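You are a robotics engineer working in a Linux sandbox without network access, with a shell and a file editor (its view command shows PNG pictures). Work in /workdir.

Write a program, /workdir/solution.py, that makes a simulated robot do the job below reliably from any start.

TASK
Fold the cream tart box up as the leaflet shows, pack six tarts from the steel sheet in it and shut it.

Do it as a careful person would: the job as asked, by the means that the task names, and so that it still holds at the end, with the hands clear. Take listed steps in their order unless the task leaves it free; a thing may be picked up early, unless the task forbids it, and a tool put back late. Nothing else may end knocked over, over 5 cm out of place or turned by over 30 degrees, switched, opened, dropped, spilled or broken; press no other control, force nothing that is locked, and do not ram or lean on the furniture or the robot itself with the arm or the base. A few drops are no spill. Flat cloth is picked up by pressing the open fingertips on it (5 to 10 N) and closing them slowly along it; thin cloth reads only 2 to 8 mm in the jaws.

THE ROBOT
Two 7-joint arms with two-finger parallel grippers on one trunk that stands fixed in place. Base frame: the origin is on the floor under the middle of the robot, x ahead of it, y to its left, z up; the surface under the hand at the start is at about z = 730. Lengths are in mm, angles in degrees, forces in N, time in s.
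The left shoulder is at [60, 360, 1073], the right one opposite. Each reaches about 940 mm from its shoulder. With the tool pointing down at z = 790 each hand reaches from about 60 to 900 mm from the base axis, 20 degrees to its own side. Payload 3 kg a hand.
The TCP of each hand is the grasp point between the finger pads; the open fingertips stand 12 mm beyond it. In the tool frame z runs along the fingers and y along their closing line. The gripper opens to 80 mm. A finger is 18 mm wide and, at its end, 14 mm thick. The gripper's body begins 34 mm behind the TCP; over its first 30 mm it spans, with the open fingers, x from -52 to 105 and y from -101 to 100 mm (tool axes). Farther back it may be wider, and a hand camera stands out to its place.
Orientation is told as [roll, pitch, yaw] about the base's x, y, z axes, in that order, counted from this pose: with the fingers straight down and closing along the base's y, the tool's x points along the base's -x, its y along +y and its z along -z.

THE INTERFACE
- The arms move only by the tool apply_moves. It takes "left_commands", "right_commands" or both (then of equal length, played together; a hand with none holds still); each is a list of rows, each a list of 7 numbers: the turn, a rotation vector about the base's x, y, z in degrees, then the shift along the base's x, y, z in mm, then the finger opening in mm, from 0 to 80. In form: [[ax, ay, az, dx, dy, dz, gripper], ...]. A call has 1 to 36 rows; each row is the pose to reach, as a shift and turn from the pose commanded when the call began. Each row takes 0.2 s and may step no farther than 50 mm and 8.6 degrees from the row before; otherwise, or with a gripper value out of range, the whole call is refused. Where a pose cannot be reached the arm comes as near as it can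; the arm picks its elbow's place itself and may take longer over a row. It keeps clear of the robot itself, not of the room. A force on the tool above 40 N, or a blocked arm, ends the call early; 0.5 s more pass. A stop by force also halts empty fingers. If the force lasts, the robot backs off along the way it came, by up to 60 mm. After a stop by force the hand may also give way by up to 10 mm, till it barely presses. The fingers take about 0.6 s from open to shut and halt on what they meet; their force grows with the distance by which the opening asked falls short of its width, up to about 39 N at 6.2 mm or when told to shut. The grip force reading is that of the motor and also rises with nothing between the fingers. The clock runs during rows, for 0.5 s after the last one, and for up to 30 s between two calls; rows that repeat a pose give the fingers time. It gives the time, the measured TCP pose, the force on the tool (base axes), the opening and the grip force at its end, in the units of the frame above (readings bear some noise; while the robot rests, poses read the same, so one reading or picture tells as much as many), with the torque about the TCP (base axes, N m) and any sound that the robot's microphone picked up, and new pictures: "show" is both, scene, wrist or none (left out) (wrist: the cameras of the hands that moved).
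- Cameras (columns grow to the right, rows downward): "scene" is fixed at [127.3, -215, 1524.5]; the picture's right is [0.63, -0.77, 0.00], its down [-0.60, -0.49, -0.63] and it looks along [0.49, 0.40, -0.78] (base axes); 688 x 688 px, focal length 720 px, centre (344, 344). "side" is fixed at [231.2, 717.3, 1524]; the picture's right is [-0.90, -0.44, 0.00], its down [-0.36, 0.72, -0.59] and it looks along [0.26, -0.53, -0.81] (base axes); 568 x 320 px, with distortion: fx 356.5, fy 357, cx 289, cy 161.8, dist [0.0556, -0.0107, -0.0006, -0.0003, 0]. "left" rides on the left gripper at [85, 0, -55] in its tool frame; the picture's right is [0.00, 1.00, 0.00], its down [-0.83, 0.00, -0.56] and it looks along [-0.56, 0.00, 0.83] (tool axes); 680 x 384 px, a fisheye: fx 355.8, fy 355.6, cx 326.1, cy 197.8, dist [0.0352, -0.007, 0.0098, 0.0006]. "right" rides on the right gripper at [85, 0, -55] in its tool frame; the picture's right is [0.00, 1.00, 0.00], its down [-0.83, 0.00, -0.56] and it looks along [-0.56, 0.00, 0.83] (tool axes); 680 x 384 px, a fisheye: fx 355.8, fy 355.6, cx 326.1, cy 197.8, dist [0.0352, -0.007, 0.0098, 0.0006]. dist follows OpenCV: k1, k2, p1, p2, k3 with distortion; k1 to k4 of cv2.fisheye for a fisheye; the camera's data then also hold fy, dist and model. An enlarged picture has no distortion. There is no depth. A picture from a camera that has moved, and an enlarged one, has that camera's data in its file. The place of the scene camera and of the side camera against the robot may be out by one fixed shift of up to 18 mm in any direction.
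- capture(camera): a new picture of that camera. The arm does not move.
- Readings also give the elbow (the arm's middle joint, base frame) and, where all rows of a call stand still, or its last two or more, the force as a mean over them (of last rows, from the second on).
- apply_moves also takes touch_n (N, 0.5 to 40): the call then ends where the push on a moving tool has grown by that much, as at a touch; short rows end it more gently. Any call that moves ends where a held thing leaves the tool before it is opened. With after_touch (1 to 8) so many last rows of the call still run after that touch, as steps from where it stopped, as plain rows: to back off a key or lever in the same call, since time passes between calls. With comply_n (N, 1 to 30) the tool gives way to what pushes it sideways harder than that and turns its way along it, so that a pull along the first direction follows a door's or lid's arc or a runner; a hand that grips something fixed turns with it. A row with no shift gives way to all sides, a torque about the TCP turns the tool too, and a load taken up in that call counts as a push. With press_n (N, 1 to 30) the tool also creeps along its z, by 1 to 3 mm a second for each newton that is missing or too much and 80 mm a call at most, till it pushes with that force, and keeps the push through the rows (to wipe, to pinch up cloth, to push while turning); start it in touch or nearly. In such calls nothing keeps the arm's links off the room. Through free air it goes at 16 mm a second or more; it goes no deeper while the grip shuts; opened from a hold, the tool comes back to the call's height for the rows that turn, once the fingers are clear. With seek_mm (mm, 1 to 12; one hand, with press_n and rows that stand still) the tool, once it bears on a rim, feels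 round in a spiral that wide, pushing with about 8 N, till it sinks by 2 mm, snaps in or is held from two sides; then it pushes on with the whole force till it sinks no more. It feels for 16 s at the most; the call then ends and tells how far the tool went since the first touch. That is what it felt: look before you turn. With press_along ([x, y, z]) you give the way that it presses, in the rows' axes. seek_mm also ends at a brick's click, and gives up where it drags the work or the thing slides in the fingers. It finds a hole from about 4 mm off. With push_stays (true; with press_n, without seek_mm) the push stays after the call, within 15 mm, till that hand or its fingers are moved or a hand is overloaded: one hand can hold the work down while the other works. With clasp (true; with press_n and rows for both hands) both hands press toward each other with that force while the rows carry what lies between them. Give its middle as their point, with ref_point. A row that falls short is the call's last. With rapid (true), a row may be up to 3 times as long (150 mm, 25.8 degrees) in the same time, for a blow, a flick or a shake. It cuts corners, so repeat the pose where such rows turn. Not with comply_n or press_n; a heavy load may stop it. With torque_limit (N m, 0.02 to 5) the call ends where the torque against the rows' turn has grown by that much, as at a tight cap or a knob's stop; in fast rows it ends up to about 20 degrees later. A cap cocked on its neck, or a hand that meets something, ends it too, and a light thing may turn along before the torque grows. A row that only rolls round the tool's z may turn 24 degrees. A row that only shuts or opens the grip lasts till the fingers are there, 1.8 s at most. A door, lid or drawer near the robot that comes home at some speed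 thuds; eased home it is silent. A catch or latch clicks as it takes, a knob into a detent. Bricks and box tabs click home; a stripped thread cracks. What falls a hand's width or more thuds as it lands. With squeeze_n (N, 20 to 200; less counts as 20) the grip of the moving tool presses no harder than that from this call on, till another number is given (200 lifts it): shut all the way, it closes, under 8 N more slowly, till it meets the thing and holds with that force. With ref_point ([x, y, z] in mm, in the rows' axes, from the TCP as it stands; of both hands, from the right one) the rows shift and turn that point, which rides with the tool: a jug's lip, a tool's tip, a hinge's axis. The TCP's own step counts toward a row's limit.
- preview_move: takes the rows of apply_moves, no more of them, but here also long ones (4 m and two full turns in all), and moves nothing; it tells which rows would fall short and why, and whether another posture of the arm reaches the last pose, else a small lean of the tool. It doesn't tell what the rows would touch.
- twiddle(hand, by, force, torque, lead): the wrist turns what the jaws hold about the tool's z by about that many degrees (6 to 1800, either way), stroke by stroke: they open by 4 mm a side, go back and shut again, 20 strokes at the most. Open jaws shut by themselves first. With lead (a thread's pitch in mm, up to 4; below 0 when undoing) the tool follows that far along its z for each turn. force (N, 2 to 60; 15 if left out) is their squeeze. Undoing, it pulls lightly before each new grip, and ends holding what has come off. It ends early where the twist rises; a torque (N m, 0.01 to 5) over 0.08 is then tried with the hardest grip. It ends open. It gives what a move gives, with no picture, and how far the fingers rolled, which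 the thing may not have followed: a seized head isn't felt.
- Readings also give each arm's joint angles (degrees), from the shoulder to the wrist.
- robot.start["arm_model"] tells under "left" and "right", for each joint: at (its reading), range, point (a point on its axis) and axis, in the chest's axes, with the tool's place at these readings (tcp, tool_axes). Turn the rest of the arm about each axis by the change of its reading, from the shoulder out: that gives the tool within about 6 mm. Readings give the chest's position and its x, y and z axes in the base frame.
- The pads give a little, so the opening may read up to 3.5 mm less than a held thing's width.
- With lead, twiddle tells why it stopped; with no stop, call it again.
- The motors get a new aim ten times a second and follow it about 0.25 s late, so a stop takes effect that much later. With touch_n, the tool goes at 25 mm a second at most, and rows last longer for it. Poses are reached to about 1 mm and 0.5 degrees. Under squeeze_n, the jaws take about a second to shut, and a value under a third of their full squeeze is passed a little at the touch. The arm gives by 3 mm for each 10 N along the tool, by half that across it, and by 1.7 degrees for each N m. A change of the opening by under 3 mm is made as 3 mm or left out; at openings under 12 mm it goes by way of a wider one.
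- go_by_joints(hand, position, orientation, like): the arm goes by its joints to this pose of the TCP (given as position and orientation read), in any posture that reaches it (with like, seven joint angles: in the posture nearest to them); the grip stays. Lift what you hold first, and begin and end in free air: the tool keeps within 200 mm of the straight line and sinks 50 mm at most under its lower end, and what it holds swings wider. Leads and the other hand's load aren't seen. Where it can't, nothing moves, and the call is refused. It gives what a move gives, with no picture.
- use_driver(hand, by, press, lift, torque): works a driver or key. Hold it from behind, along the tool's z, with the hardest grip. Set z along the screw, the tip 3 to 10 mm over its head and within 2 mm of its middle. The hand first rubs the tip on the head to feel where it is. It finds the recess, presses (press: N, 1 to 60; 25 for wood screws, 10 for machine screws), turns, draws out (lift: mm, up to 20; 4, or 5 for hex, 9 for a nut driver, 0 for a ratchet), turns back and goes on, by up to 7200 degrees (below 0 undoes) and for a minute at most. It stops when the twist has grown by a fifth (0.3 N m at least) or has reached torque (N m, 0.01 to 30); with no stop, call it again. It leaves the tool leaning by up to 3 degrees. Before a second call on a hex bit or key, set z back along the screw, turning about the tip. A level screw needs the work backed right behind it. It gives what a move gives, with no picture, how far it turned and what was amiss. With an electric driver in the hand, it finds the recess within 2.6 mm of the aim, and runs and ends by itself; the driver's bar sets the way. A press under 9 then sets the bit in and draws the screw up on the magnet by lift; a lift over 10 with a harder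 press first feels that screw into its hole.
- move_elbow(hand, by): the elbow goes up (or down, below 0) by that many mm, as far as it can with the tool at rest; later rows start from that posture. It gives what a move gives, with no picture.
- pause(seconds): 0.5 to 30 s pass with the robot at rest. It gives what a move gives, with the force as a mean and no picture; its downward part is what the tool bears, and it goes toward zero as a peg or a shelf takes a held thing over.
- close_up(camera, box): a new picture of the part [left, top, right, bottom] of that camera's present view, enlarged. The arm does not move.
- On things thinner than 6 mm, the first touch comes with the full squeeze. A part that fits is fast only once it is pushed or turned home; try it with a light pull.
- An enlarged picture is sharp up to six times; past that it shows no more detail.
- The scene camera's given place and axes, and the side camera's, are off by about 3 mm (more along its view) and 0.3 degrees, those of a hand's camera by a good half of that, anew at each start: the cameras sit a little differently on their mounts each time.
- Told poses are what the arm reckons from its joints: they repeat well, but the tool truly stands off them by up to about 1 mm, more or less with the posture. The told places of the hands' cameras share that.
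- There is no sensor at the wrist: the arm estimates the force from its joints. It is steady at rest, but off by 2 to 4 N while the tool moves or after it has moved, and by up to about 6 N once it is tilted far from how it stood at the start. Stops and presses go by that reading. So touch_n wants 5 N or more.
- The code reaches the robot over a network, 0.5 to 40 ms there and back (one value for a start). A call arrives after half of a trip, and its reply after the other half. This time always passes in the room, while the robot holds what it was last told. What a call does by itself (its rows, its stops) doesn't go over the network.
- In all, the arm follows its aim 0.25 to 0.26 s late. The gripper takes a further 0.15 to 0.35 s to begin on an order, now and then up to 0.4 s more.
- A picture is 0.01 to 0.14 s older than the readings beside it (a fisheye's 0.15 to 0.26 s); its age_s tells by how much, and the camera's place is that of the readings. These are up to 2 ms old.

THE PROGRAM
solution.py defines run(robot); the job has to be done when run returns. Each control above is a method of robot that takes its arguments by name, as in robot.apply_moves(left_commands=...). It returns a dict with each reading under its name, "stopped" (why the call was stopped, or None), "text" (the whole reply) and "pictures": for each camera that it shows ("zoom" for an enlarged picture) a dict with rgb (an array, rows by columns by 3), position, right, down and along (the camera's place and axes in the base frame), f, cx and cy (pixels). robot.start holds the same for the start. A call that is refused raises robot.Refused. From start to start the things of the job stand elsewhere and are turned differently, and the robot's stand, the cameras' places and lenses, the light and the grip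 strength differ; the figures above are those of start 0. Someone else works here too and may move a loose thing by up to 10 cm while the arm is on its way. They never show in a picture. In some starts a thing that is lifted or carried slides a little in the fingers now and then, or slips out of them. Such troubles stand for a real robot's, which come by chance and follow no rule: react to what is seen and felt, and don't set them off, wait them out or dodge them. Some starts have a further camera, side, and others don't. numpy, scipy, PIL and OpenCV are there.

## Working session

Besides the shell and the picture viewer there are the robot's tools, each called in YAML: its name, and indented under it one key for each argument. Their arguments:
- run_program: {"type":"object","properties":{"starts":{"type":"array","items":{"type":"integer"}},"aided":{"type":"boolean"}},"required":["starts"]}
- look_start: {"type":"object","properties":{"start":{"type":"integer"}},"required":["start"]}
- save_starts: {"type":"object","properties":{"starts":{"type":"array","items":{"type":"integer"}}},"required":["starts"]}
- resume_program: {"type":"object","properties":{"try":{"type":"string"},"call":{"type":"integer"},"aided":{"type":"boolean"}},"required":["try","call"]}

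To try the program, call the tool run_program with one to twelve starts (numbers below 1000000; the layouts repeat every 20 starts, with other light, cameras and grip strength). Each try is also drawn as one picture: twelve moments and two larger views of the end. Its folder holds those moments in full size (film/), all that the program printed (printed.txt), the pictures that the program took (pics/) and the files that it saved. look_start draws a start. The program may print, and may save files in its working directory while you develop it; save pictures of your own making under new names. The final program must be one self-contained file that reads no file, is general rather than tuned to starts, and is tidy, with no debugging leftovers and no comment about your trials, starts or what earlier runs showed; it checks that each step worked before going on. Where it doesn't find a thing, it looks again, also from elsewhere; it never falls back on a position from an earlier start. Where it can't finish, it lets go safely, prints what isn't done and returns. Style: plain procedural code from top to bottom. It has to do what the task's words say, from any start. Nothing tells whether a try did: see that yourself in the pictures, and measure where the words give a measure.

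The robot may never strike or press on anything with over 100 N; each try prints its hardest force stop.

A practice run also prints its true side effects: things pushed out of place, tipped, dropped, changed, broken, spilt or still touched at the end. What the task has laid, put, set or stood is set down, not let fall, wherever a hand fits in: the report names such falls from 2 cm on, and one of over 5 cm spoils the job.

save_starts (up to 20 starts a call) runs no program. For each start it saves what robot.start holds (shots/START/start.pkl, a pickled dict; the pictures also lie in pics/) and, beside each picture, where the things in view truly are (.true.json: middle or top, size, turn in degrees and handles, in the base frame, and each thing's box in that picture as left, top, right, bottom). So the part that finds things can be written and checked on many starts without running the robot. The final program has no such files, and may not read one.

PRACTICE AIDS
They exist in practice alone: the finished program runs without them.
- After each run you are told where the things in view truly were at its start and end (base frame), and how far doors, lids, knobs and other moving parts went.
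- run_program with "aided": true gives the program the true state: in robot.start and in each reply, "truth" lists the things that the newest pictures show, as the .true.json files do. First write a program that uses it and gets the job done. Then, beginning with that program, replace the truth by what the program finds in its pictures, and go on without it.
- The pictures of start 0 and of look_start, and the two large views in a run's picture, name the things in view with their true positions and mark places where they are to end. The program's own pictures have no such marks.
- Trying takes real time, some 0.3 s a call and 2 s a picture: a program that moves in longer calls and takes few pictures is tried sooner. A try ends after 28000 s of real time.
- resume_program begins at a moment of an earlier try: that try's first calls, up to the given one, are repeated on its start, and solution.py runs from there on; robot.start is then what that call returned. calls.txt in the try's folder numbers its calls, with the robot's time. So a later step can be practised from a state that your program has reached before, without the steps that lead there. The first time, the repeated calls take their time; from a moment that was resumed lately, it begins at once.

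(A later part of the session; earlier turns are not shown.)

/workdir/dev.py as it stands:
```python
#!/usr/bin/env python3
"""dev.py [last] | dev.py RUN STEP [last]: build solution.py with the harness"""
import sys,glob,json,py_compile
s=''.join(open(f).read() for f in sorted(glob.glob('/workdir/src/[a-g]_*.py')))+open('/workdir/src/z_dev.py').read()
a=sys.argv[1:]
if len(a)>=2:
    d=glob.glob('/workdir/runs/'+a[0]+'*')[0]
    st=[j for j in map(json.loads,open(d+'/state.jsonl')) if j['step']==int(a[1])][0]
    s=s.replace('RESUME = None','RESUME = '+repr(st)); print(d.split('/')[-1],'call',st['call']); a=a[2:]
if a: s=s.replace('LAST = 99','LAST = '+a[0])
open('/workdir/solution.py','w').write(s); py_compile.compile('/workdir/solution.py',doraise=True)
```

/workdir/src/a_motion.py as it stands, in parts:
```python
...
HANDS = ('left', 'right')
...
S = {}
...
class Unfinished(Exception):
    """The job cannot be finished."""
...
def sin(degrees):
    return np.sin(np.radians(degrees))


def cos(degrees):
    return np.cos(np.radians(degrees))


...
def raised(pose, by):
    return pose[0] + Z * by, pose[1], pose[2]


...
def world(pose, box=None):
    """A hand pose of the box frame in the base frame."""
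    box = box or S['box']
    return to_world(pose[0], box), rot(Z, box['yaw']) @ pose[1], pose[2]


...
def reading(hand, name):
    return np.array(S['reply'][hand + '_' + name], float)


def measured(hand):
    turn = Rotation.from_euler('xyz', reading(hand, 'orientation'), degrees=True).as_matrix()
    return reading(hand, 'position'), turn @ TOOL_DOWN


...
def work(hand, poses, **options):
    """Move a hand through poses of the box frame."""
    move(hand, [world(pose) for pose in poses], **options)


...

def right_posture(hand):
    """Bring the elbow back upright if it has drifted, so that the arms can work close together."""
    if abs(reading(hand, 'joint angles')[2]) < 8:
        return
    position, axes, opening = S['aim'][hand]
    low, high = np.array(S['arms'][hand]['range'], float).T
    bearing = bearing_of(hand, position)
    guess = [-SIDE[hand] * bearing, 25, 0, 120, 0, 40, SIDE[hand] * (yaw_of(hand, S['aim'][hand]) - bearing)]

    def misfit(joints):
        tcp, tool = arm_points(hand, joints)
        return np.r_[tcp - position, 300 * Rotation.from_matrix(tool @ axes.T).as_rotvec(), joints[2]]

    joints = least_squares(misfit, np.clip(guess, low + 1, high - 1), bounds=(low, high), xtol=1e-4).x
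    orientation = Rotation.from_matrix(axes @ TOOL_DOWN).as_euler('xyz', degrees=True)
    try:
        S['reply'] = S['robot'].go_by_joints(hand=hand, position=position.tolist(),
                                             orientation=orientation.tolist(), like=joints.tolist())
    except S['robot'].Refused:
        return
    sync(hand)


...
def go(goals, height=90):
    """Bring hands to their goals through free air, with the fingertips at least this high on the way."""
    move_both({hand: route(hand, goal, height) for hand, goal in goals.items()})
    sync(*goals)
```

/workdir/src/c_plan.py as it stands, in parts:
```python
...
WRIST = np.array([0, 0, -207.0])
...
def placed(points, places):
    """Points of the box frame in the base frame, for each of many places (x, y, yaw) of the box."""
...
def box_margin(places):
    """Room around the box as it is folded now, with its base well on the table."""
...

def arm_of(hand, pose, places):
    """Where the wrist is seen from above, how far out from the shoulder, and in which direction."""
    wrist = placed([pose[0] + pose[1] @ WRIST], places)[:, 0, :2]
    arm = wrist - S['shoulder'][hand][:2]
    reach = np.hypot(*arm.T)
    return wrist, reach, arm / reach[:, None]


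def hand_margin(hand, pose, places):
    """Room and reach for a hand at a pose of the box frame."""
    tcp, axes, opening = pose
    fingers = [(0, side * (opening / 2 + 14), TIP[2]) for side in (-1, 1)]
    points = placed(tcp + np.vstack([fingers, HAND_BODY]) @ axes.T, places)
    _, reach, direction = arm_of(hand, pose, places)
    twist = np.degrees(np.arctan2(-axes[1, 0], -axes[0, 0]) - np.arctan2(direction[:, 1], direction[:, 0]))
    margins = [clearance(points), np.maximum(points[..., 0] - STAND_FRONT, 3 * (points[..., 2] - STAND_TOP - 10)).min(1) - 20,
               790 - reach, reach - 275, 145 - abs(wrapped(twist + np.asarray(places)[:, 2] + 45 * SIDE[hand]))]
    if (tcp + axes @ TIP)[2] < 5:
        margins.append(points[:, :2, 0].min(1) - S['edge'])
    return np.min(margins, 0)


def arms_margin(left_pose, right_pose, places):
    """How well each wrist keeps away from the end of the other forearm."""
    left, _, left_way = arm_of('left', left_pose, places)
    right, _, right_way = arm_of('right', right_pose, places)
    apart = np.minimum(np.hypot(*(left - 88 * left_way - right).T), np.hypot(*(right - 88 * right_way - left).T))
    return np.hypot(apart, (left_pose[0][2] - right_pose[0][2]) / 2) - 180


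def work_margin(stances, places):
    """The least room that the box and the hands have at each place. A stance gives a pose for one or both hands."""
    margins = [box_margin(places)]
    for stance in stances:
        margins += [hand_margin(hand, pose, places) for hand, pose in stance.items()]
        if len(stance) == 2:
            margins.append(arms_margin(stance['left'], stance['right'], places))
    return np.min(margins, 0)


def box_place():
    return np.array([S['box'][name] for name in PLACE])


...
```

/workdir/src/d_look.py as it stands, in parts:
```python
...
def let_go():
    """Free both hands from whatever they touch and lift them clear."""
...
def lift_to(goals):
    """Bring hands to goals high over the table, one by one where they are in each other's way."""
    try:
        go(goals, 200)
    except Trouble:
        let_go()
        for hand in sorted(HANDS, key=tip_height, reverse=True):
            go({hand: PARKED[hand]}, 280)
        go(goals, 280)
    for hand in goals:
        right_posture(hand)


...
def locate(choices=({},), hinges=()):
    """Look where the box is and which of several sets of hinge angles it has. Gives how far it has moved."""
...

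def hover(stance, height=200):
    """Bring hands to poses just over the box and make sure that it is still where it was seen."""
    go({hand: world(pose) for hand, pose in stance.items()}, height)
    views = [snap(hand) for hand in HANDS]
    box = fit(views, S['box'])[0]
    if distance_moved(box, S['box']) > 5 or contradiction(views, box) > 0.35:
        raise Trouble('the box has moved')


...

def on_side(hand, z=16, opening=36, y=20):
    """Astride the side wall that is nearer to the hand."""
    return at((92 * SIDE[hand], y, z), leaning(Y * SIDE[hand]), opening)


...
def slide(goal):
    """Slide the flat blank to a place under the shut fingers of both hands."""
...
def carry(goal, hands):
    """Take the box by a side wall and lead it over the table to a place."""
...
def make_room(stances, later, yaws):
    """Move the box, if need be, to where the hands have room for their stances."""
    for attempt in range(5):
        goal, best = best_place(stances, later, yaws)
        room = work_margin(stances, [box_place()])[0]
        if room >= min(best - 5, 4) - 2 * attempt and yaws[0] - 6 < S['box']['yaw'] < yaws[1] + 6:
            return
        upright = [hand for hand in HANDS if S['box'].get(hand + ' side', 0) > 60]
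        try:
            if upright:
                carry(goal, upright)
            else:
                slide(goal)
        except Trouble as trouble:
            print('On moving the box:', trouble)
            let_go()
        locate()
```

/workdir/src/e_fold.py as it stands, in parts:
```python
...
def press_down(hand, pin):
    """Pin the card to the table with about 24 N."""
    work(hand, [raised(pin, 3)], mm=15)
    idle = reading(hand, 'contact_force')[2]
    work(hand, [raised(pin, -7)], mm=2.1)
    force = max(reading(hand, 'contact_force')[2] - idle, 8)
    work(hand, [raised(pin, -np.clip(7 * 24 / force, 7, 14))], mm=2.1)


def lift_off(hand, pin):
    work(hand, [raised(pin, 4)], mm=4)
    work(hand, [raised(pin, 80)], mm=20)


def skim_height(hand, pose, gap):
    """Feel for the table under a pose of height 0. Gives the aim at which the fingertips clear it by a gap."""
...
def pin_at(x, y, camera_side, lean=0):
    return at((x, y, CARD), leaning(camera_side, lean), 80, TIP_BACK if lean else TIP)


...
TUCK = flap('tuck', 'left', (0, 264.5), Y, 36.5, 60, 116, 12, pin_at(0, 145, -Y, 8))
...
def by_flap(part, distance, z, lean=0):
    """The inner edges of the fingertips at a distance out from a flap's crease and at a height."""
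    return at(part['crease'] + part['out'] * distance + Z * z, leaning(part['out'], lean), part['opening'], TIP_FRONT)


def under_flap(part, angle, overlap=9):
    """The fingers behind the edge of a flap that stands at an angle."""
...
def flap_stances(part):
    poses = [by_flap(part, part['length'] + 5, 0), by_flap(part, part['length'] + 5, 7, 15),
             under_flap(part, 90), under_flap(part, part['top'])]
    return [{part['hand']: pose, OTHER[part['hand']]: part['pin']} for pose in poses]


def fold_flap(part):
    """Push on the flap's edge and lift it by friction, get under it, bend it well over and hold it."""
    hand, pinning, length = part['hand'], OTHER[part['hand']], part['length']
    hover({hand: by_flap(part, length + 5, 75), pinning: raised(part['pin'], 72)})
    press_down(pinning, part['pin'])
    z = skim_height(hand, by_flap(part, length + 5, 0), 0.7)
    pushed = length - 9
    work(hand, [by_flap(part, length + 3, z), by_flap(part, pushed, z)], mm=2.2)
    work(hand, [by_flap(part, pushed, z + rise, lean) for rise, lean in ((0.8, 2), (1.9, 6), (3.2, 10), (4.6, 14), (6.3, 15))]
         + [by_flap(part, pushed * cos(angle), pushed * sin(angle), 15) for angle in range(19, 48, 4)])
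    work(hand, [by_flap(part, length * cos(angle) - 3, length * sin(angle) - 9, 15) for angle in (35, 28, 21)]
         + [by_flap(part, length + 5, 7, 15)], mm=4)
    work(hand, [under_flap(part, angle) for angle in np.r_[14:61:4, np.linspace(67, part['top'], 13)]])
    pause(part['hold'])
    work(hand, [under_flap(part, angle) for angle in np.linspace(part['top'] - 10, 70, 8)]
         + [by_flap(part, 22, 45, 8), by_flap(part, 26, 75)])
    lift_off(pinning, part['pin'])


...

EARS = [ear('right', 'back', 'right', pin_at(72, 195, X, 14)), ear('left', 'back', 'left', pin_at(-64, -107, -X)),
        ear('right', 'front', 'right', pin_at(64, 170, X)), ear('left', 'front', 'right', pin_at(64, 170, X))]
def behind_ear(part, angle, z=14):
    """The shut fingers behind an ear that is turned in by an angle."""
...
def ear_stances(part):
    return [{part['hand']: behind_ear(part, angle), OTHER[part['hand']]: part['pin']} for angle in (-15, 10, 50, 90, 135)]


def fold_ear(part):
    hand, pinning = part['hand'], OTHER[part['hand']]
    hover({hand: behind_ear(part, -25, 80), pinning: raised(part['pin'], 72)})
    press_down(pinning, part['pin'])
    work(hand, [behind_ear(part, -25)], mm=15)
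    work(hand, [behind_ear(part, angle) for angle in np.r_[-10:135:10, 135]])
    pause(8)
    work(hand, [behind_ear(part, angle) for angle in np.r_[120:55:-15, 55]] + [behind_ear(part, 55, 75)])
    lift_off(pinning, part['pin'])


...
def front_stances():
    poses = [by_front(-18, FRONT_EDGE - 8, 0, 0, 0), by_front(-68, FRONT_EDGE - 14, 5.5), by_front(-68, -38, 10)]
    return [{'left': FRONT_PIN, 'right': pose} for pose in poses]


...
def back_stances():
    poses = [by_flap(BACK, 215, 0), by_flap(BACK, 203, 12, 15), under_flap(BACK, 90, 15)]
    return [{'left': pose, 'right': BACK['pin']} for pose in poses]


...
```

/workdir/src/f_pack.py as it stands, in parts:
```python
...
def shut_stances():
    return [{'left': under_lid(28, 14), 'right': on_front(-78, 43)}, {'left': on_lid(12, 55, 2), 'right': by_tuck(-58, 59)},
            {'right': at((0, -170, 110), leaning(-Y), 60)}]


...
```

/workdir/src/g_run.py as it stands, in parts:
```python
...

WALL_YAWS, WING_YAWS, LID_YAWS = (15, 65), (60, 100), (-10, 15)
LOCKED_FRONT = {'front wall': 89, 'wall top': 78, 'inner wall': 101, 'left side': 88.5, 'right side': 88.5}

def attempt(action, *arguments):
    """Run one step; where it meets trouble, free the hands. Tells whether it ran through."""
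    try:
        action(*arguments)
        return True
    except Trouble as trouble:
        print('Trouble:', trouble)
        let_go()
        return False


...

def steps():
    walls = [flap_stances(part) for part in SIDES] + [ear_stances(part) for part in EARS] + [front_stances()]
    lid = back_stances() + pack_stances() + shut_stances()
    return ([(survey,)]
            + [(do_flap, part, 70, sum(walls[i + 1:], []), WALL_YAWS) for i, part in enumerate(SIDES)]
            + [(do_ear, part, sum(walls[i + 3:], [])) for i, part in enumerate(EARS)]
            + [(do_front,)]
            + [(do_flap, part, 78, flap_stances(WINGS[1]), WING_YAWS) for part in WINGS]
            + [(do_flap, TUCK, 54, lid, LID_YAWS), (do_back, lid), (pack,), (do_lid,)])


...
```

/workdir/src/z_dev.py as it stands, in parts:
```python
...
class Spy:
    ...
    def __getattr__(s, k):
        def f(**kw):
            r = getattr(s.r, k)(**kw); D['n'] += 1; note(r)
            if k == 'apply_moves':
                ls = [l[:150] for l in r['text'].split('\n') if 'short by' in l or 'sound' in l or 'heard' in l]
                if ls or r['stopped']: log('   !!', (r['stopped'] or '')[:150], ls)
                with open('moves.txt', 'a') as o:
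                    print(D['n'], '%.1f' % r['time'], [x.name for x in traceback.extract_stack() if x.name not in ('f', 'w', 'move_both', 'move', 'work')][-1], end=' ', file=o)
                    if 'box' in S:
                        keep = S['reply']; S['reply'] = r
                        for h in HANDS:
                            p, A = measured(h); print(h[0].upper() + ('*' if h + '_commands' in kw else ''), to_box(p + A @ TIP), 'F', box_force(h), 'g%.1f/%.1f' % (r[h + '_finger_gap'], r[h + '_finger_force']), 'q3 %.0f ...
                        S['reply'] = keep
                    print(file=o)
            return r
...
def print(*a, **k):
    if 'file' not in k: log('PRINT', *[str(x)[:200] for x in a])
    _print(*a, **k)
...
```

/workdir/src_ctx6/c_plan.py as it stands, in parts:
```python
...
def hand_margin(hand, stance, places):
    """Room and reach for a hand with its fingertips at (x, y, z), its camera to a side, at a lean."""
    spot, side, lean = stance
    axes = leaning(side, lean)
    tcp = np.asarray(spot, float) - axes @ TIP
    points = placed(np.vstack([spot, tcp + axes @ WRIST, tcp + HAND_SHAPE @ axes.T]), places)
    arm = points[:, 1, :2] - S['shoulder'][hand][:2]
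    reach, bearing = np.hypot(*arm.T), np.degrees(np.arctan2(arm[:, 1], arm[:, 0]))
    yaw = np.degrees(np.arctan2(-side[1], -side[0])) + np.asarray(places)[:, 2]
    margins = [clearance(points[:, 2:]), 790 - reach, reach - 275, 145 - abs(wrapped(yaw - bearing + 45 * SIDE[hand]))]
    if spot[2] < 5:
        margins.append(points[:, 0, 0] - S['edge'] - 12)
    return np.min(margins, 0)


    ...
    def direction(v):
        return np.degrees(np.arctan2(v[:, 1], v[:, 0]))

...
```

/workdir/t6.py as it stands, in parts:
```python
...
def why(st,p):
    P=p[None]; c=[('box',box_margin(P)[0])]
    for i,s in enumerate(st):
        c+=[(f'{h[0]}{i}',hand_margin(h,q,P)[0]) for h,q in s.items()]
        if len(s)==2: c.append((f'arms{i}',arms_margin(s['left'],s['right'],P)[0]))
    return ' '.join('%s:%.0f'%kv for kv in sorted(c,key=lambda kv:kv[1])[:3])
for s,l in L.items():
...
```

run_program:
  starts: [20,26]

```text
start 20: the program ran to its end; ended at 295 s after 323 calls; force stops 1, the hardest at 40 N; side effects: tart broken; picture: runs/069_start20/film.png
truly, at the start (base frame, mm): cream tart box middle [540.0, 284.0, 731.0], turned -22.0 degrees; tart middle [479.0, 15.0, 744.0], turned 94.0 degrees; cream tart box inside top [540.0, 286.0, 733.0], turned -22.0 degrees; tart middle [557.0, -53.0, 744.0], turned 169.0 degrees; tart middle [484.0, -59.0, 744.0], turned 119.0 degrees; tart middle [630.0, -48.0, 744.0], turned -141.0 degrees; tart middle [624.0, 26.0, 744.0], turned -166.0 degrees; tart middle [552.0, 21.0, 744.0], turned 144.0 degrees; cream tart box back wall middle [577.0, 376.0, 731.0], turned to -0.0 degrees (shut 90.0, open 0.0); cream tart box lid middle [613.0, 463.0, 731.0], turned to 0.0 degrees (shut 90.0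, open 0.0); cream tart box left back ear middle [472.0, 419.0, 731.0], turned to 0.0 degrees (shut 90.0, open 0.0); cream tart box left lid wing middle [518.0, 505.0, 731.0], turned to 0.0 degrees (shut 90.0, open 0.0); cream tart box right back ear middle [683.0, 332.0, 731.0], turned to 0.0 degrees (shut 90.0, open 0.0); cream tart box right lid wing middle [710.0, 426.0, 731.0], turned to 0.0 degrees (shut 90.0, open 0.0); basket middle [605.0, -275.0, 748.0], turned -90.0 degrees; cream tart box left side middle [434.0, 327.0, 731.0], turned to 0.0 degrees (shut 90.0, open 0.0)
truly, at the end (base frame, mm): cream tart box middle [532.0, 272.0, 732.0], turned -22.0 degrees; tart middle [479.0, 15.0, 744.0], turned 94.0 degrees; cream tart box inside top [533.0, 274.0, 733.0], turned -22.0 degrees; tart middle [557.0, -53.0, 744.0], turned 169.0 degrees; tart middle [484.0, -59.0, 744.0], turned 119.0 degrees; tart middle [630.0, -48.0, 744.0], turned -141.0 degrees; tart middle [623.0, 26.0, 742.0], turned -165.0 degrees; tart middle [552.0, 21.0, 744.0], turned 144.0 degrees; cream tart box inner wall middle [474.0, 133.0, 732.0], turned to 0.0 degrees (shut 90.0, open 0.0); cream tart box wall top middle [484.0, 156.0, 732.0], turned to -0.0 degrees (shut 90.0, open 0.0); cream tart box front wall middle [494.0, 180.0, 732.0], turned to 0.0 degrees (shut 90.0, open 0.0); cream tart box left front ear middle [388.0, 222.0, 732.0], turned to 0.0 degrees (shut 90.0, open 0.0); cream tart box right front ear middle [599.0, 135.0, 732.0], turned to 0.0 degrees (shut 90.0, open 0.0); steel sheet middle [554.0, -16.0, 734.0], turned -86.0 degrees; cream tart box left side middle [426.0, 316.0, 732.0], turned to 0.1 degrees (shut 90.0, open 0.0); cream tart box right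 side middle [637.0, 229.0, 732.0], turned to 0.0 degrees (shut 90.0, open 0.0)
truly, parts that move: cream tart box back wall turns from 90 (shut) to 0 (open) degrees: -0 at the start, -0 to -0 on the way, -0 at the end; cream tart box lid turns from 90 (shut) to 0 (open) degrees: 0 at the start, 0 to 0 on the way, 0 at the end; cream tart box left back ear turns from 90 (shut) to 0 (open) degrees: 0 at the start, 0 to 0.1 on the way, 0.1 at the end; cream tart box left lid wing turns from 90 (shut) to 0 (open) degrees: 0 at the start, 0 to 0 on the way, 0 at the end; cream tart box right back ear turns from 90 (shut) to 0 (open) degrees: 0 at the start, 0 to 0 on the way, 0 at the end; cream tart box right lid wing turns from 90 (shut) to 0 (open) degrees: 0 at the start, 0 to 0 on the way, 0 at the end; cream tart box left side turns from 90 (shut) to 0 (open) degrees: 0 at the start, 0 to 0.1 on the way, 0.1 at the end; cream tart box left front ear turns from 90 (shut) to 0 (open) degrees: -0 at the start, -0 to -0 on the way, 0 at the end
refused it found no way there; nothing moved
7 right wing go a hand fell short of its aim

start 26: the program ran to its end; ended at 274 s after 319 calls; force stops 0; side effects: none; picture: runs/069_start26/film.png
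truly, at the start (base frame, mm): cream tart box middle [495.0, 252.0, 731.0], turned 2.0 degrees; tart middle [569.0, -103.0, 744.0], turned -48.0 degrees; cream tart box inside top [495.0, 253.0, 733.0], turned 2.0 degrees; tart middle [506.0, -19.0, 744.0], turned 27.0 degrees; tart middle [579.0, -29.0, 744.0], turned -23.0 degrees; tart middle [651.0, -39.0, 744.0], turned -73.0 degrees; tart middle [496.0, -93.0, 744.0], turned 2.0 degrees; tart middle [641.0, -113.0, 744.0], turned -98.0 degrees; steel sheet middle [574.0, -66.0, 734.0], turned 82.0 degrees; cream tart box right side middle [609.0, 256.0, 731.0], turned to 0.0 degrees (shut 90.0, open 0.0); cream tart box front wall middle [498.0, 152.0, 731.0], turned to -0.0 degrees (shut 90.0, open 0.0); cream tart box back wall middle [491.0, 351.0, 731.0], turned to -0.0 degrees (shut 90.0, open 0.0); cream tart box right front ear middle [612.0, 154.0, 731.0], turned to -0.0 degrees (shut 90.0, open 0.0); cream tart box wall top middle [499.0, 126.0, 731.0], turned to -0.0 degrees (shut 90.0, open 0.0); cream tart box right back ear middle [605.0, 354.0, 731.0], turned to 0.0 degrees (shut 90.0, open 0.0); cream tart box inner wall middle [500.0, 101.0, 731.0], turned to 0.0 degrees (shut 90.0, open 0.0)
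truly, at the end (base frame, mm): cream tart box middle [482.0, 251.0, 731.0], turned 1.0 degrees; tart middle [569.0, -103.0, 744.0], turned -48.0 degrees; cream tart box inside top [482.0, 253.0, 733.0], turned 1.0 degrees; tart middle [506.0, -19.0, 744.0], turned 27.0 degrees; tart middle [579.0, -29.0, 744.0], turned -23.0 degrees; tart middle [651.0, -39.0, 744.0], turned -73.0 degrees; tart middle [496.0, -93.0, 744.0], turned 2.0 degrees; tart middle [641.0, -113.0, 744.0], turned -98.0 degrees; cream tart box inner wall middle [485.0, 100.0, 732.0], turned to -0.0 degrees (shut 90.0, open 0.0); steel sheet middle [574.0, -66.0, 734.0], turned 82.0 degrees; cream tart box wall top middle [484.0, 126.0, 732.0], turned to -0.0 degrees (shut 90.0, open 0.0); cream tart box right front ear middle [598.0, 151.0, 732.0], turned to 0.0 degrees (shut 90.0, open 0.0); cream tart box front wall middle [484.0, 152.0, 732.0], turned to 0.0 degrees (shut 90.0, open 0.0); cream tart box left front ear middle [370.0, 147.0, 732.0], turned to 0.0 degrees (shut 90.0, open 0.0); cream tart box right side middle [597.0, 253.0, 731.0], turned to 0.0 degrees (shut 90.0, open 0.0); cream tart box back wall middle [481.0, 350.0, 732.0], turned to 0.0 degrees (shut 90.0, open 0.0)
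truly, parts that move: cream tart box right side turns from 90 (shut) to 0 (open) degrees: 0 at the start, 0 to 0 on the way, 0 at the end; cream tart box front wall turns from 90 (shut) to 0 (open) degrees: -0 at the start, -0 to -0 on the way, 0 at the end; cream tart box back wall turns from 90 (shut) to 0 (open) degrees: -0 at the start, -0 to -0 on the way, 0 at the end; cream tart box right front ear turns from 90 (shut) to 0 (open) degrees: -0 at the start, -0 to -0 on the way, 0 at the end; cream tart box wall top turns from 90 (shut) to 0 (open) degrees: -0 at the start, -0 to -0 on the way, -0 at the end; cream tart box right back ear turns from 90 (shut) to 0 (open) degrees: 0 at the start, 0 to 0 on the way, 0 at the end; cream tart box inner wall turns from 90 (shut) to 0 (open) degrees: 0 at the start, 0 to 0 on the way, -0 at the end; cream tart box left lid wing turns from 90 (shut) to 0 (open) degrees: 0 at the start, 0 to 0 on the way, 0 at the end
refused it found no way there; nothing moved
refused it found no way there; nothing moved
10 left back ear go stopped in row 2 (left hand): the arm was blocked (arm near the other arm); the commanded pose is now the measured one
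```

```bash
cd /workdir; cat runs/069*/g.txt | sort; cat runs/069*/printed.txt | cut -c1-150 | head
```

```text
left back ear [398, 114, 39] q3 47 q5 -53 ey -336: ok ok ok | q3 25 q5 -28 ey -270: ok ok ok | q3 0 q5 0 ey -217: ok ok ok
left back ear [502, 242, 62] q3 50 q5 -56 ey -257: ok ok ok | q3 24 q5 -27 ey -203: ok ok ok | q3 0 q5 0 ey -154: 110 ok ok
left back ear [548, 169, 55] q3 16 q5 -20 ey -221: 110 ok ok | q3 23 q5 -28 ey -238: 110 ok ok | q3 0 q5 -2 ey -180: 110 ok ok
left front ear [384, 166, 18] q3 49 q5 -61 ey 460: ok ok ok | q3 25 q5 -38 ey 403: ok ok ok | q3 1 q5 -5 ey 360: ok ok ok
left front ear [406, 179, 29] q3 48 q5 -62 ey 457: ok ok ok | q3 24 q5 -39 ey 405: ok ok ok | q3 1 q5 -3 ey 363: ok ok ok
left front ear [419, 209, 15] q3 49 q5 -59 ey 495: ok ok ok | q3 25 q5 -33 ey 427: ok ok ok | q3 1 q5 1 ey 372: ok ok ok
left front ear [446, 171, 20] q3 49 q5 -57 ey 483: ok ok ok | q3 25 q5 -31 ey 413: ok ok ok | q3 2 q5 0 ey 360: ok ok ok
left side [382, 208, 19] q3 48 q5 -53 ey -238: 105 100 105 | q3 24 q5 -27 ey -189: 105 100 110 | q3 0 q5 0 ey -152: 105 100 105
left side [426, 237, 62] q3 48 q5 -53 ey -240: 105 100 ok | q3 24 q5 -27 ey -188: 100 100 ok | q3 1 q5 -1 ey -144: 100 95 ok
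left side [427, 270, 39] q3 47 q5 -53 ey -214: 105 100 ok | q3 25 q5 -28 ey -170: 105 100 ok | q3 0 q5 0 ey -128: 105 100 ok
left side [523, 197, 59] q3 47 q5 -52 ey -266: 100 100 ok | q3 24 q5 -26 ey -212: 100 100 ok | q3 0 q5 0 ey -158: 100 95 ok
left wing [585, 194, 52] q3 47 q5 -51 ey -160: ok 85 70 | q3 25 q5 -27 ey -131: ok 85 70 | q3 1 q5 -1 ey -98: ok 85 70
left wing [596, 146, 96] q3 48 q5 -55 ey -296: ok 80 ok | q3 24 q5 -28 ey -234: 110 80 ok | q3 1 q5 -2 ey -188: ok 80 ok
left wing [649, 246, 61] q3 47 q5 -51 ey -141: ok 85 80 | q3 24 q5 -27 ey -116: ok 85 75 | q3 0 q5 -1 ey -90: ok 85 75
left wing [681, 142, 98] q3 48 q5 -54 ey -314: ok 85 ok | q3 24 q5 -27 ey -247: ok 85 ok | q3 1 q5 -1 ey -191: 110 85 ok
right back ear [398, 211, 26] q3 -10 q5 13 ey 371: -10 -10 -15 | q3 -10 q5 13 ey 371: -10 -10 -15 | q3 0 q5 9 ey 381: -10 -10 -10
right back ear [419, 278, 42] q3 49 q5 -10 ey 450: 5 5 5 | q3 24 q5 4 ey 421: -5 -5 -10 | q3 5 q5 11 ey 405: -5 -5 -10
right back ear [434, 261, 61] q3 101 q5 64 ey 278: 5 5 0 | q3 -6 q5 39 ey 373: -5 -5 -10 | q3 -6 q5 39 ey 373: -5 -5 -10
right back ear [505, 110, 16] q3 49 q5 -34 ey 490: ok 35 35 | q3 25 q5 -9 ey 406: 10 10 10 | q3 0 q5 9 ey 343: -5 -5 -10
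right front ear [402, 107, 20] q3 49 q5 -59 ey 443: ok ok ok | q3 25 q5 -35 ey 381: ok ok ok | q3 -1 q5 1 ey 330: ok ok ok
right front ear [469, 168, 55] q3 48 q5 -63 ey 436: ok ok ok | q3 25 q5 -37 ey 384: ok ok ok | q3 1 q5 0 ey 345: ok ok ok
right front ear [533, 143, 32] q3 48 q5 -56 ey 488: ok ok ok | q3 25 q5 -29 ey 408: ok ok ok | q3 2 q5 0 ey 349: ok ok ok
right front ear [537, 196, 37] q3 49 q5 -57 ey 502: ok ok ok | q3 25 q5 -31 ey 424: ok ok ok | q3 1 q5 -2 ey 368: ok ok ok
right side [400, 114, 40] q3 48 q5 -57 ey 413: ok 100 ok | q3 25 q5 -31 ey 343: ok 100 90 | q3 0 q5 0 ey 292: ok 55 45
right side [422, 213, 37] q3 48 q5 -59 ey 459: ok 100 95 | q3 25 q5 -33 ey 385: ok 70 55 | q3 0 q5 0 ey 330: 20 15 15
right side [448, 207, 25] q3 49 q5 -56 ey 466: ok 85 65 | q3 25 q5 -30 ey 386: ok 35 30 | q3 1 q5 -2 ey 328: -5 -5 -5
right side [513, 143, 48] q3 48 q5 -55 ey 452: ok 100 ok | q3 25 q5 -28 ey 369: ok 100 85 | q3 -1 q5 2 ey 298: ok 40 35
right wing [523, 171, 91] q3 108 q5 87 ey 140: -30 -15 -15 | q3 23 q5 -48 ey 347: ok 85 ok | q3 0 q5 5 ey 306: ok 85 85
right wing [611, 144, 54] q3 48 q5 -56 ey 478: ok 85 65 | q3 25 q5 -30 ey 400: ok 35 25 | q3 1 q5 0 ey 344: -25 -15 -15
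right wing [651, 115, 54] q3 48 q5 -55 ey 478: ok 85 65 | q3 25 q5 -28 ey 393: ok 40 30 | q3 1 q5 -1 ey 332: -20 -10 -5
shut [481, 247, 8] q3 46 q5 17 ey 369: ok 95 70 | q3 24 q5 24 ey 351: 105 80 60 | q3 4 q5 27 ey 342: 100 70 55
shut [482, 173, 12] q3 49 q5 8 ey 364: ok 105 110 | q3 24 q5 22 ey 334: ok 105 95 | q3 6 q5 28 ey 322: ok 105 85
shut [494, 150, 6] q3 49 q5 -3 ey 377: ok 105 ok | q3 25 q5 15 ey 336: ok 105 90 | q3 1 q5 25 ey 312: ok 105 80
shut [511, 201, -4] q3 49 q5 -3 ey 399: ok 105 90 | q3 25 q5 14 ey 355: ok 80 60 | q3 0 q5 25 ey 326: ok 55 45
shut2 [437, 193, 5] q3 49 q5 -40 ey -343: ok ok ok | q3 25 q5 66 ey -227: ok ok ok | q3 2 q5 78 ey -190: ok ok ok
shut2 [518, 237, -1] q3 49 q5 -45 ey -322: ok ok ok | q3 26 q5 44 ey -218: ok ok ok | q3 2 q5 68 ey -171: ok 100 ok
shut2 [523, 133, 5] q3 50 q5 -6 ey -365: ok ok ok | q3 24 q5 53 ey -261: ok ok ok | q3 2 q5 67 ey -217: ok ok ok
shut2 [538, 121, 10] q3 50 q5 -4 ey -370: ok ok ok | q3 26 q5 43 ey -280: ok ok ok | q3 2 q5 61 ey -226: ok ok ok
tuck [386, 137, 1] q3 47 q5 -53 ey -171: 65? 85 100 | q3 24 q5 -25 ey -135: 65? 85 100 | q3 0 q5 5 ey -99: 65? 85 100
tuck [390, 191, 1] q3 49 q5 -54 ey -131: 85? 85 ok | q3 25 q5 -26 ey -105: 85? 85 ok | q3 0 q5 4 ey -76: 70 85 ok
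tuck [437, 112, -5] q3 48 q5 -54 ey -189: ok 85 ok | q3 24 q5 -25 ey -149: ok 85 ok | q3 1 q5 4 ey -109: ok 85 ok
tuck [501, 169, 20] q3 47 q5 -47 ey -145: ok 85 ok | q3 24 q5 -20 ey -118: ok 85 ok | q3 1 q5 6 ey -91: 95 85 ok
refused it found no way there; nothing moved
7 right wing go a hand fell short of its aim
refused it found no way there; nothing moved
refused it found no way there; nothing moved
10 left back ear go stopped in row 2 (left hand): the arm was blocked (arm near the other arm); the commanded pose is now the measured one
```

```bash
cd /workdir; cp -r src src_ctx7; python3 - <<'E'
import re
def sub(f,a,b,n=1):
    s=open(f).read(); assert s.count(a)>=1,(f,a); open(f,'w').write(s.replace(a,b) if n==0 else s.replace(a,b,n))
A,C,Dl,E,F,G=['src/'+x for x in ('a_motion.py','c_plan.py','d_look.py','e_fold.py','f_pack.py','g_run.py')]
sub(A,'''def right_posture(hand):
    """Bring the elbow back upright if it has drifted, so that the arms can work close together."""
    if abs(reading(hand, 'joint angles')[2]) < 8:''','''def set_elbow(hand, swing=0):
    """High over the table, swing the elbow outward from upright by an angle of the third joint."""
    if abs(reading(hand, 'joint angles')[2] - swing) < 10:''')
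sub(A,"as_rotvec(), joints[2]]","as_rotvec(), joints[2] - swing]")
sub(Dl,"right_posture(hand)","set_elbow(hand)")
sub(C,"/ 2) - 180","/ 2) - 165")
sub(Dl,'''def hover(stance, height=200):
    """Bring hands to poses just over the box and make sure that it is still where it was seen."""
''','''def hover(stance, height=200, working='left'):
    """Bring hands to poses just over the box and make sure that it is still where it was seen."""
    if working == 'right':
        set_elbow('left', 45)
''')
sub(Dl,'''def on_side(hand, z=16, opening=36, y=20):
    """Astride the side wall that is nearer to the hand."""
''','''def on_side(hand, z=16, opening=None, y=20):
    """Astride the side wall that is nearer to the hand."""
    if opening is None:
        opening = 36 if S['box'].get(hand + ' side', 0) > 70 else 80
''')
sub(Dl,'''        upright = [hand for hand in HANDS if S['box'].get(hand + ' side', 0) > 60]
        try:
            if upright:
                carry(goal, upright)
            else:
                slide(goal)
        except Trouble as trouble:
            print('On moving the box:', trouble)
            let_go()
        locate()''','''        upright = [hand for hand in HANDS if S['box'].get(hand + ' side', 0) > 36]
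        if upright:
            carry(goal, upright)
        else:
            slide(goal)
        locate(hinges=[hand + ' side' for hand in upright if S['box'][hand + ' side'] < 85])''')
sub(E,'''    work(hand, [raised(pin, -np.clip(7 * 24 / force, 7, 14))], mm=2.1)
''','''    work(hand, [raised(pin, -np.clip(7 * 24 / force, 7, 14))], mm=2.1)
    S['pinned at'] = measured(hand)[0]


def follow_pin(hand):
    """Allow for the card having slid as far as the pinning hand has given way."""
    (dx, dy, _), S['pinned at'] = measured(hand)[0] - S['pinned at'], measured(hand)[0]
    S['box'] = {**S['box'], 'x': S['box']['x'] + dx, 'y': S['box']['y'] + dy}
''')
sub(E,"hover({hand: by_flap(part, length + 5, 75), pinning: raised(part['pin'], 72)})","hover({hand: by_flap(part, length + 5, 75), pinning: raised(part['pin'], 72)}, working=hand)")
s=open(E).read()
i=s.index("    pushed = length - 9\n"); j=s.index("    work(hand, [under_flap(part, angle) for angle in np.r_[14:61:4")
s=s[:i]+'''    work(hand, [by_flap(part, length + 3, z), by_flap(part, length - 9, z)], mm=2.2)
    work(hand, [by_flap(part, length * cos(angle) - 9, z + length * sin(angle), min(15, 2.3 * angle))
                for angle in np.r_[1, 2.5, 4, 6, 8, 11:56:4, 55, 55, 55, 55, 55]])
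    work(hand, [by_flap(part, length * cos(angle) + out, length * sin(angle), 15) for angle, out in ((48, -5), (42, 2), (30, 8))]
         + [by_flap(part, length + 7, 7, 15)], mm=5)
    follow_pin(pinning)
    work(hand, [by_flap(part, length - 3, 6.5, 15)], mm=3)
'''+s[j:]
s=s.replace("np.r_[14:61:4, np.linspace(67","np.r_[24:61:4, np.linspace(67")
open(E,'w').write(s)
sub(E,"pin_at(72, 195, X, 14)","pin_at(68, 170, X)")
sub(E,"hover({hand: behind_ear(part, -25, 80), pinning: raised(part['pin'], 72)})","hover({hand: behind_ear(part, -25, 80), pinning: raised(part['pin'], 72)}, working=hand)")
s=open(G).read()
i=s.index("def attempt("); j=s.index("def steps():")
s=s[:i]+'''def attempt(stances, later, yaws, action, *arguments):
    """Make room for a step and run it; where it meets trouble, free the hands. Tells whether it ran through."""
    try:
        make_room(stances, later, yaws)
        action(*arguments)
        return True
    except Trouble as trouble:
        print('Trouble:', trouble)
        let_go()
        return False


def do_flap(part, least, later, yaws):
    name = part['name']
    for _ in range(TRIES):
        attempt(flap_stances(part), later, yaws, fold_flap, part)
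        locate([{name: angle} for angle in (least + 10, least + 20, least, least - 12, 40, 25, 10, 0)], [name])
        if S['box'][name] >= least:
            return
    raise Unfinished(f'the {name} does not stay up')


def do_ear(part, later):
    name = part['name']
    for _ in range(TRIES):
        through = attempt(ear_stances(part), later, WALL_YAWS, fold_ear, part)
        moved = locate([{name: angle} for angle in (82, 40, 20, 0)])
        if through and moved < 8 and S['box'][name] > 60:
            return
    raise Unfinished(f'the {name} is not folded in')


def do_front():
    loose = [{'front wall': a, 'wall top': b, 'inner wall': c}
             for a, b, c in ((70, 60, 60), (55, 45, 45), (50, 0, 0), (35, 0, 0), (20, 0, 0), (10, 0, 0), (0, 0, 0))]
    for _ in range(TRIES):
        through = attempt(front_stances(), [], WALL_YAWS, roll_front)
        locate([LOCKED_FRONT] + loose)
        if through and S['box']['front wall'] == LOCKED_FRONT['front wall']:
            return
    raise Unfinished('the front wall is not locked')


def do_back(later):
    for _ in range(TRIES):
        attempt(back_stances(), later, LID_YAWS, raise_back)
        locate([{'back wall': angle, 'lid': 4} for angle in (35, 42, 50, 28, 20, 10, 0)], ['back wall', 'lid'])
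        if S['box']['back wall'] + S['box']['lid'] > 30:
            return
    raise Unfinished('the back wall does not stay up')


def do_lid():
    for _ in range(1):
        attempt(shut_stances(), [], LID_YAWS, shut_lid)
        locate([{'back wall': a, 'lid': b} for a, b in ((88, 92), (80, 70), (70, 50), (60, 30), (50, 10), (35, 4))], ['back wall', 'lid'])
        if S['box']['back wall'] + S['box']['lid'] > 170:
            return
    raise Unfinished('the lid is not shut')


'''+s[j:]
s=s.replace("WALL_YAWS, WING_YAWS, LID_YAWS = (15, 65), (60, 100), (-10, 15)","TRIES = 3\nWALL_YAWS, WING_YAWS, LID_YAWS = (20, 65), (55, 100), (-10, 15)")
open(G,'w').write(s)
E
./dev.py; python3 t6.py 2>&1 | cut -c1-140
```

```text
20 edge 390.0 leaflet [752. 196.   2.] [540.96 283.33 -22.23]
   right side       room -49 -> [541. 272.  45.] 20 0.1s  box:20 arms3:20 r0:31
   right back ear   room -25 -> [556. 260.  60.] 3 0.1s  arms3:3 box:4 l0:6
   left back ear    room 4 -> [538. 260.  60.] 21 0.1s  box:21 l4:38 l3:39
   right front ear  room -14 -> [493. 296.  36.] 20 0.1s  r2:20 r1:21 l0:23
   left front ear   room -147 -> [442. 230.  16.] -3 0.1s  box:-3 r0:-3 r1:15
   front            room -35 -> [481. 341.  25.] 20 0.0s  r1:20 arms2:22 l0:24
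   left wing        room -117 -> [655. 236.  93.] 9 0.0s  r0:9 r1:9 r2:9
   right wing       stays 3
   tuck             room -52 -> [478. 167.   4.] 20 0.0s  box:20 r0:22 r1:22
21 edge 290.0 leaflet [672. 384.  -2.] [487.92 308.03  42.58]
   right side       room 1 -> [462. 296.  48.] 20 0.1s  box:20 arms3:20 arms0:35
   right back ear   room -30 -> [474. 296.  67.] 4 0.1s  box:4 arms3:4 l0:4
   right front ear  room -6 -> [381. 260.  20.] 16 0.1s  l0:16 l1:16 l2:16
   front            room 2 -> [411. 347.  27.] 21 0.0s  arms2:21 l0:22 l1:22
   left wing        room -98 -> [564. 332.  92.] 17 0.1s  r0:17 r1:17 r2:17
   tuck             room -136 -> [369. 164.   3.] 17 0.0s  r0:17 r1:17 r2:17
24 edge 290.0 leaflet [644. 288.   2.] [412.65 182.82   8.57]
   right side       room -29 -> [450. 173.  31.] 20 0.1s  arms3:20 r0:21 r1:21
   left side        room -19 -> [429. 164.  38.] 16 0.1s  box:16 l1:18 arms3:25
   right back ear   room -13 -> [453. 152.  50.] 10 0.1s  r0:10 arms3:10 box:11
   right front ear  room 2 -> [393. 188.  20.] 28 0.1s  box:28 l0:28 l1:28
   left wing        room -65 -> [555. 170.  92.] 8 0.1s  box:8 r0:8 r1:8
   tuck             room -51 -> [486. 170.  19.] 37 0.0s  r0:37 r1:37 r2:37
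25 edge 238.0 leaflet [608. 308.  -6.] [411.17 173.89  -1.68]
   right side       room -22 -> [413. 248.  33.] 9 0.1s  box:9 arms3:9 r1:10
   left side        room -4 -> [416. 254.  37.] 5 0.1s  box:5 l1:6 arms3:7
   right back ear   room -40 -> [413. 170.  42.] -8 0.1s  r0:-8 r1:-8 arms3:-8
   left back ear    room -7 -> [386. 248.  18.] 28 0.1s  box:28 arms4:42 r0:60
   left wing        room -68 -> [503. 155.  77.] -1 0.1s  box:-1 l3:-1 r0:-0
   right wing       room -1 -> [497. 131.  84.] 7 0.1s  box:7 l0:7 l1:7
   tuck             room -73 -> [431. 200.  19.] 27 0.0s  l0:27 l3:27 l2:30
27 edge 290.0 leaflet [736. -12.  10.] [441.13 116.67  16.66]
   right side       room 1 -> [441. 146.  38.] 21 0.1s  r0:21 r1:21 box:22
   right back ear   room -9 -> [474. 134.  54.] 20 0.1s  arms3:20 box:20 r0:37
   right front ear  room -6 -> [399. 209.  21.] 26 0.1s  l0:26 l1:26 l2:26
   left wing        room -66 -> [582. 158.  73.] 20 0.1s  arms3:20 arms0:27 r0:27
   tuck             room -84 -> [552. 140.  19.] 25 0.0s  r0:25 r1:25 r2:25
33 edge 238.0 leaflet [720.  32.   2.] [537.74 152.58  34.51]
   right side       room 3 -> [443. 140.  38.] 20 0.1s  box:20 r0:28 r1:28
   right back ear   room -8 -> [470. 128.  53.] 20 0.1s  arms3:20 box:22 r0:32
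   right front ear  room -6 -> [392. 227.  20.] 22 0.1s  l0:22 l1:22 l2:22
   left wing        room -67 -> [530. 161.  73.] 20 0.1s  arms3:20 arms0:27 r0:27
   tuck             room -129 -> [530. 161.  19.] 21 0.0s  r0:21 r1:21 r2:21
```

```bash
cd /workdir; cat > ed.py <<'E'
import re
def sub(f,a,b,n=1):
    s=open(f).read(); assert s.count(a)>=1,(f,a); open(f,'w').write(s.replace(a,b) if n==0 else s.replace(a,b,n))
def between(f,a,b,new):
    s=open(f).read(); i=s.index(a); j=s.index(b,i) if b else len(s); open(f,'w').write(s[:i]+new+s[j:])
A,B,C,Dl,E,F,G,Zd=['/workdir/src/'+x for x in ('a_motion.py','b_vision.py','c_plan.py','d_look.py','e_fold.py','f_pack.py','g_run.py','z_dev.py')]
E
python3 - <<'E'
from ed import *
between(C,"def arms_margin(","def work_margin(","")
between(C,"    margins = [box_margin(places)]\n","def box_place",'''    hands = [hand_margin(hand, pose, places) for stance in stances for hand, pose in stance.items()]
    return np.min([box_margin(places), *hands], 0)


''')
between(C,"def arm_of(","def hand_margin(","")
sub(C,"    _, reach, direction = arm_of(hand, pose, places)\n","    arm = placed([tcp + axes @ WRIST], places)[:, 0, :2] - S['shoulder'][hand][:2]\n    reach = np.hypot(*arm.T)\n")
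sub(C,"np.arctan2(direction[:, 1], direction[:, 0])","np.arctan2(arm[:, 1], arm[:, 0])")
between(Dl,"def hover(","    go({hand: world(pose)",'''def hover(stance, height=200, close=False):
    """Bring hands to poses just over the box and make sure that it is still where it was seen.

    For work with the hands close together, the left forearm is first swung out of the right hand's way.
    """
    if close:
        set_elbow('left', 45)
''')
sub(E,"raised(part['pin'], 72)}, working=hand)\n    press_down(pinning, part['pin'])\n    z =","raised(part['pin'], 72)}, close=part is not TUCK)\n    press_down(pinning, part['pin'])\n    z =")
sub(E,"working=hand","close=part is EARS[0]")
sub(Zd,"'q3 %.0f' % r[h + '_joint angles'][2]","'q3 %.0f ey %.0f' % (r[h + '_joint angles'][2], r[h + '_elbow'][1])")
sub('t6.py',"        if len(s)==2: c.append((f'arms{i}',arms_margin(s['left'],s['right'],P)[0]))\n","")
E
./dev.py; python3 t6.py 2>&1 | cut -c1-140
```

```text
20 edge 390.0 leaflet [752. 196.   2.] [540.96 283.33 -22.23]
   right side       room -14 -> [562. 284.  16.] 22 0.1s  r0:22 r1:22 box:28
   left side        room -45 -> [532. 305.  27.] 21 0.1s  l0:21 l1:22 l2:33
   right back ear   room -23 -> [514. 278.  33.] 20 0.1s  r3:20 box:23 l0:30
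   left front ear   room -141 -> [442. 230.  16.] -3 0.1s  box:-3 r0:-3 r1:15
   front            room -35 -> [481. 341.  25.] 20 0.0s  r1:20 l0:24 l1:24
   left wing        room -117 -> [655. 236.  93.] 9 0.0s  r0:9 r1:9 r2:9
   right wing       stays 3
   tuck             room -52 -> [463. 170.  -1.] 21 0.0s  r0:21 r1:21 r2:21
21 edge 290.0 leaflet [672. 384.  -2.] [487.92 308.03  42.58]
   right side       room 1 -> [468. 308.  42.] 20 0.1s  box:20 r1:44 l0:49
   left front ear   room -154 -> [372. 275.  16.] 10 0.1s  l0:10 l1:10 l2:10
   left wing        room -50 -> [567. 392.  90.] 18 0.1s  box:18 r0:18 r1:18
   tuck             room -136 -> [360. 215.  -2.] 21 0.0s  r0:21 r1:21 r2:21
24 edge 290.0 leaflet [644. 288.   2.] [412.65 182.82   8.57]
   right side       room -29 -> [450. 170.  32.] 22 0.1s  r0:22 r1:23 box:24
   left side        room -17 -> [387. 155.  20.] 20 0.1s  l1:20 box:22 r0:34
   right back ear   room -8 -> [468. 170.  16.] 20 0.1s  box:20 r0:22 l0:27
   left front ear   room -10 -> [405. 188.  17.] 26 0.1s  l0:26 l1:26 l2:26
   left wing        room -16 -> [555. 170.  92.] 8 0.1s  box:8 r0:8 r1:8
   tuck             room -51 -> [486. 170.  19.] 37 0.0s  r0:37 r1:37 r2:37
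25 edge 238.0 leaflet [608. 308.  -6.] [411.17 173.89  -1.68]
   right side       room 3 -> [395. 218.  26.] 3 0.1s  r1:3 box:12 r0:13
   left side        room -8 -> [410. 401.  29.] 19 0.1s  box:19 l1:19 l0:19
   right back ear   room -61 -> [386. 248.  18.] -8 0.1s  r0:-8 r1:-8 r2:-8
   left wing        room -22 -> [518. 410.  84.] 14 0.0s  box:14 r0:15 r1:15
   tuck             room -150 -> [425. 221.  19.] 20 0.0s  r0:20 r1:20 r2:20
27 edge 290.0 leaflet [736. -12.  10.] [441.13 116.67  16.66]
   right side       room 1 -> [459. 197.  16.] 19 0.1s  r0:19 r1:19 l0:40
   left wing        room -2 -> [588. 242.  51.] 26 0.1s  box:26 r0:28 r1:28
   tuck             room -15 -> [540. 155.  19.] 20 0.0s  r0:20 r1:20 r2:20
33 edge 238.0 leaflet [720.  32.   2.] [537.74 152.58  34.51]
   right side       room 3 -> [458. 194.  16.] 20 0.1s  r1:20 l0:40 l1:40
   left wing        room 1 -> [542. 194.  51.] 47 0.1s  l1:47 box:49 l2:50
   tuck             room -70 -> [518. 170.  19.] 20 0.0s  r0:20 r1:20 r2:20
```

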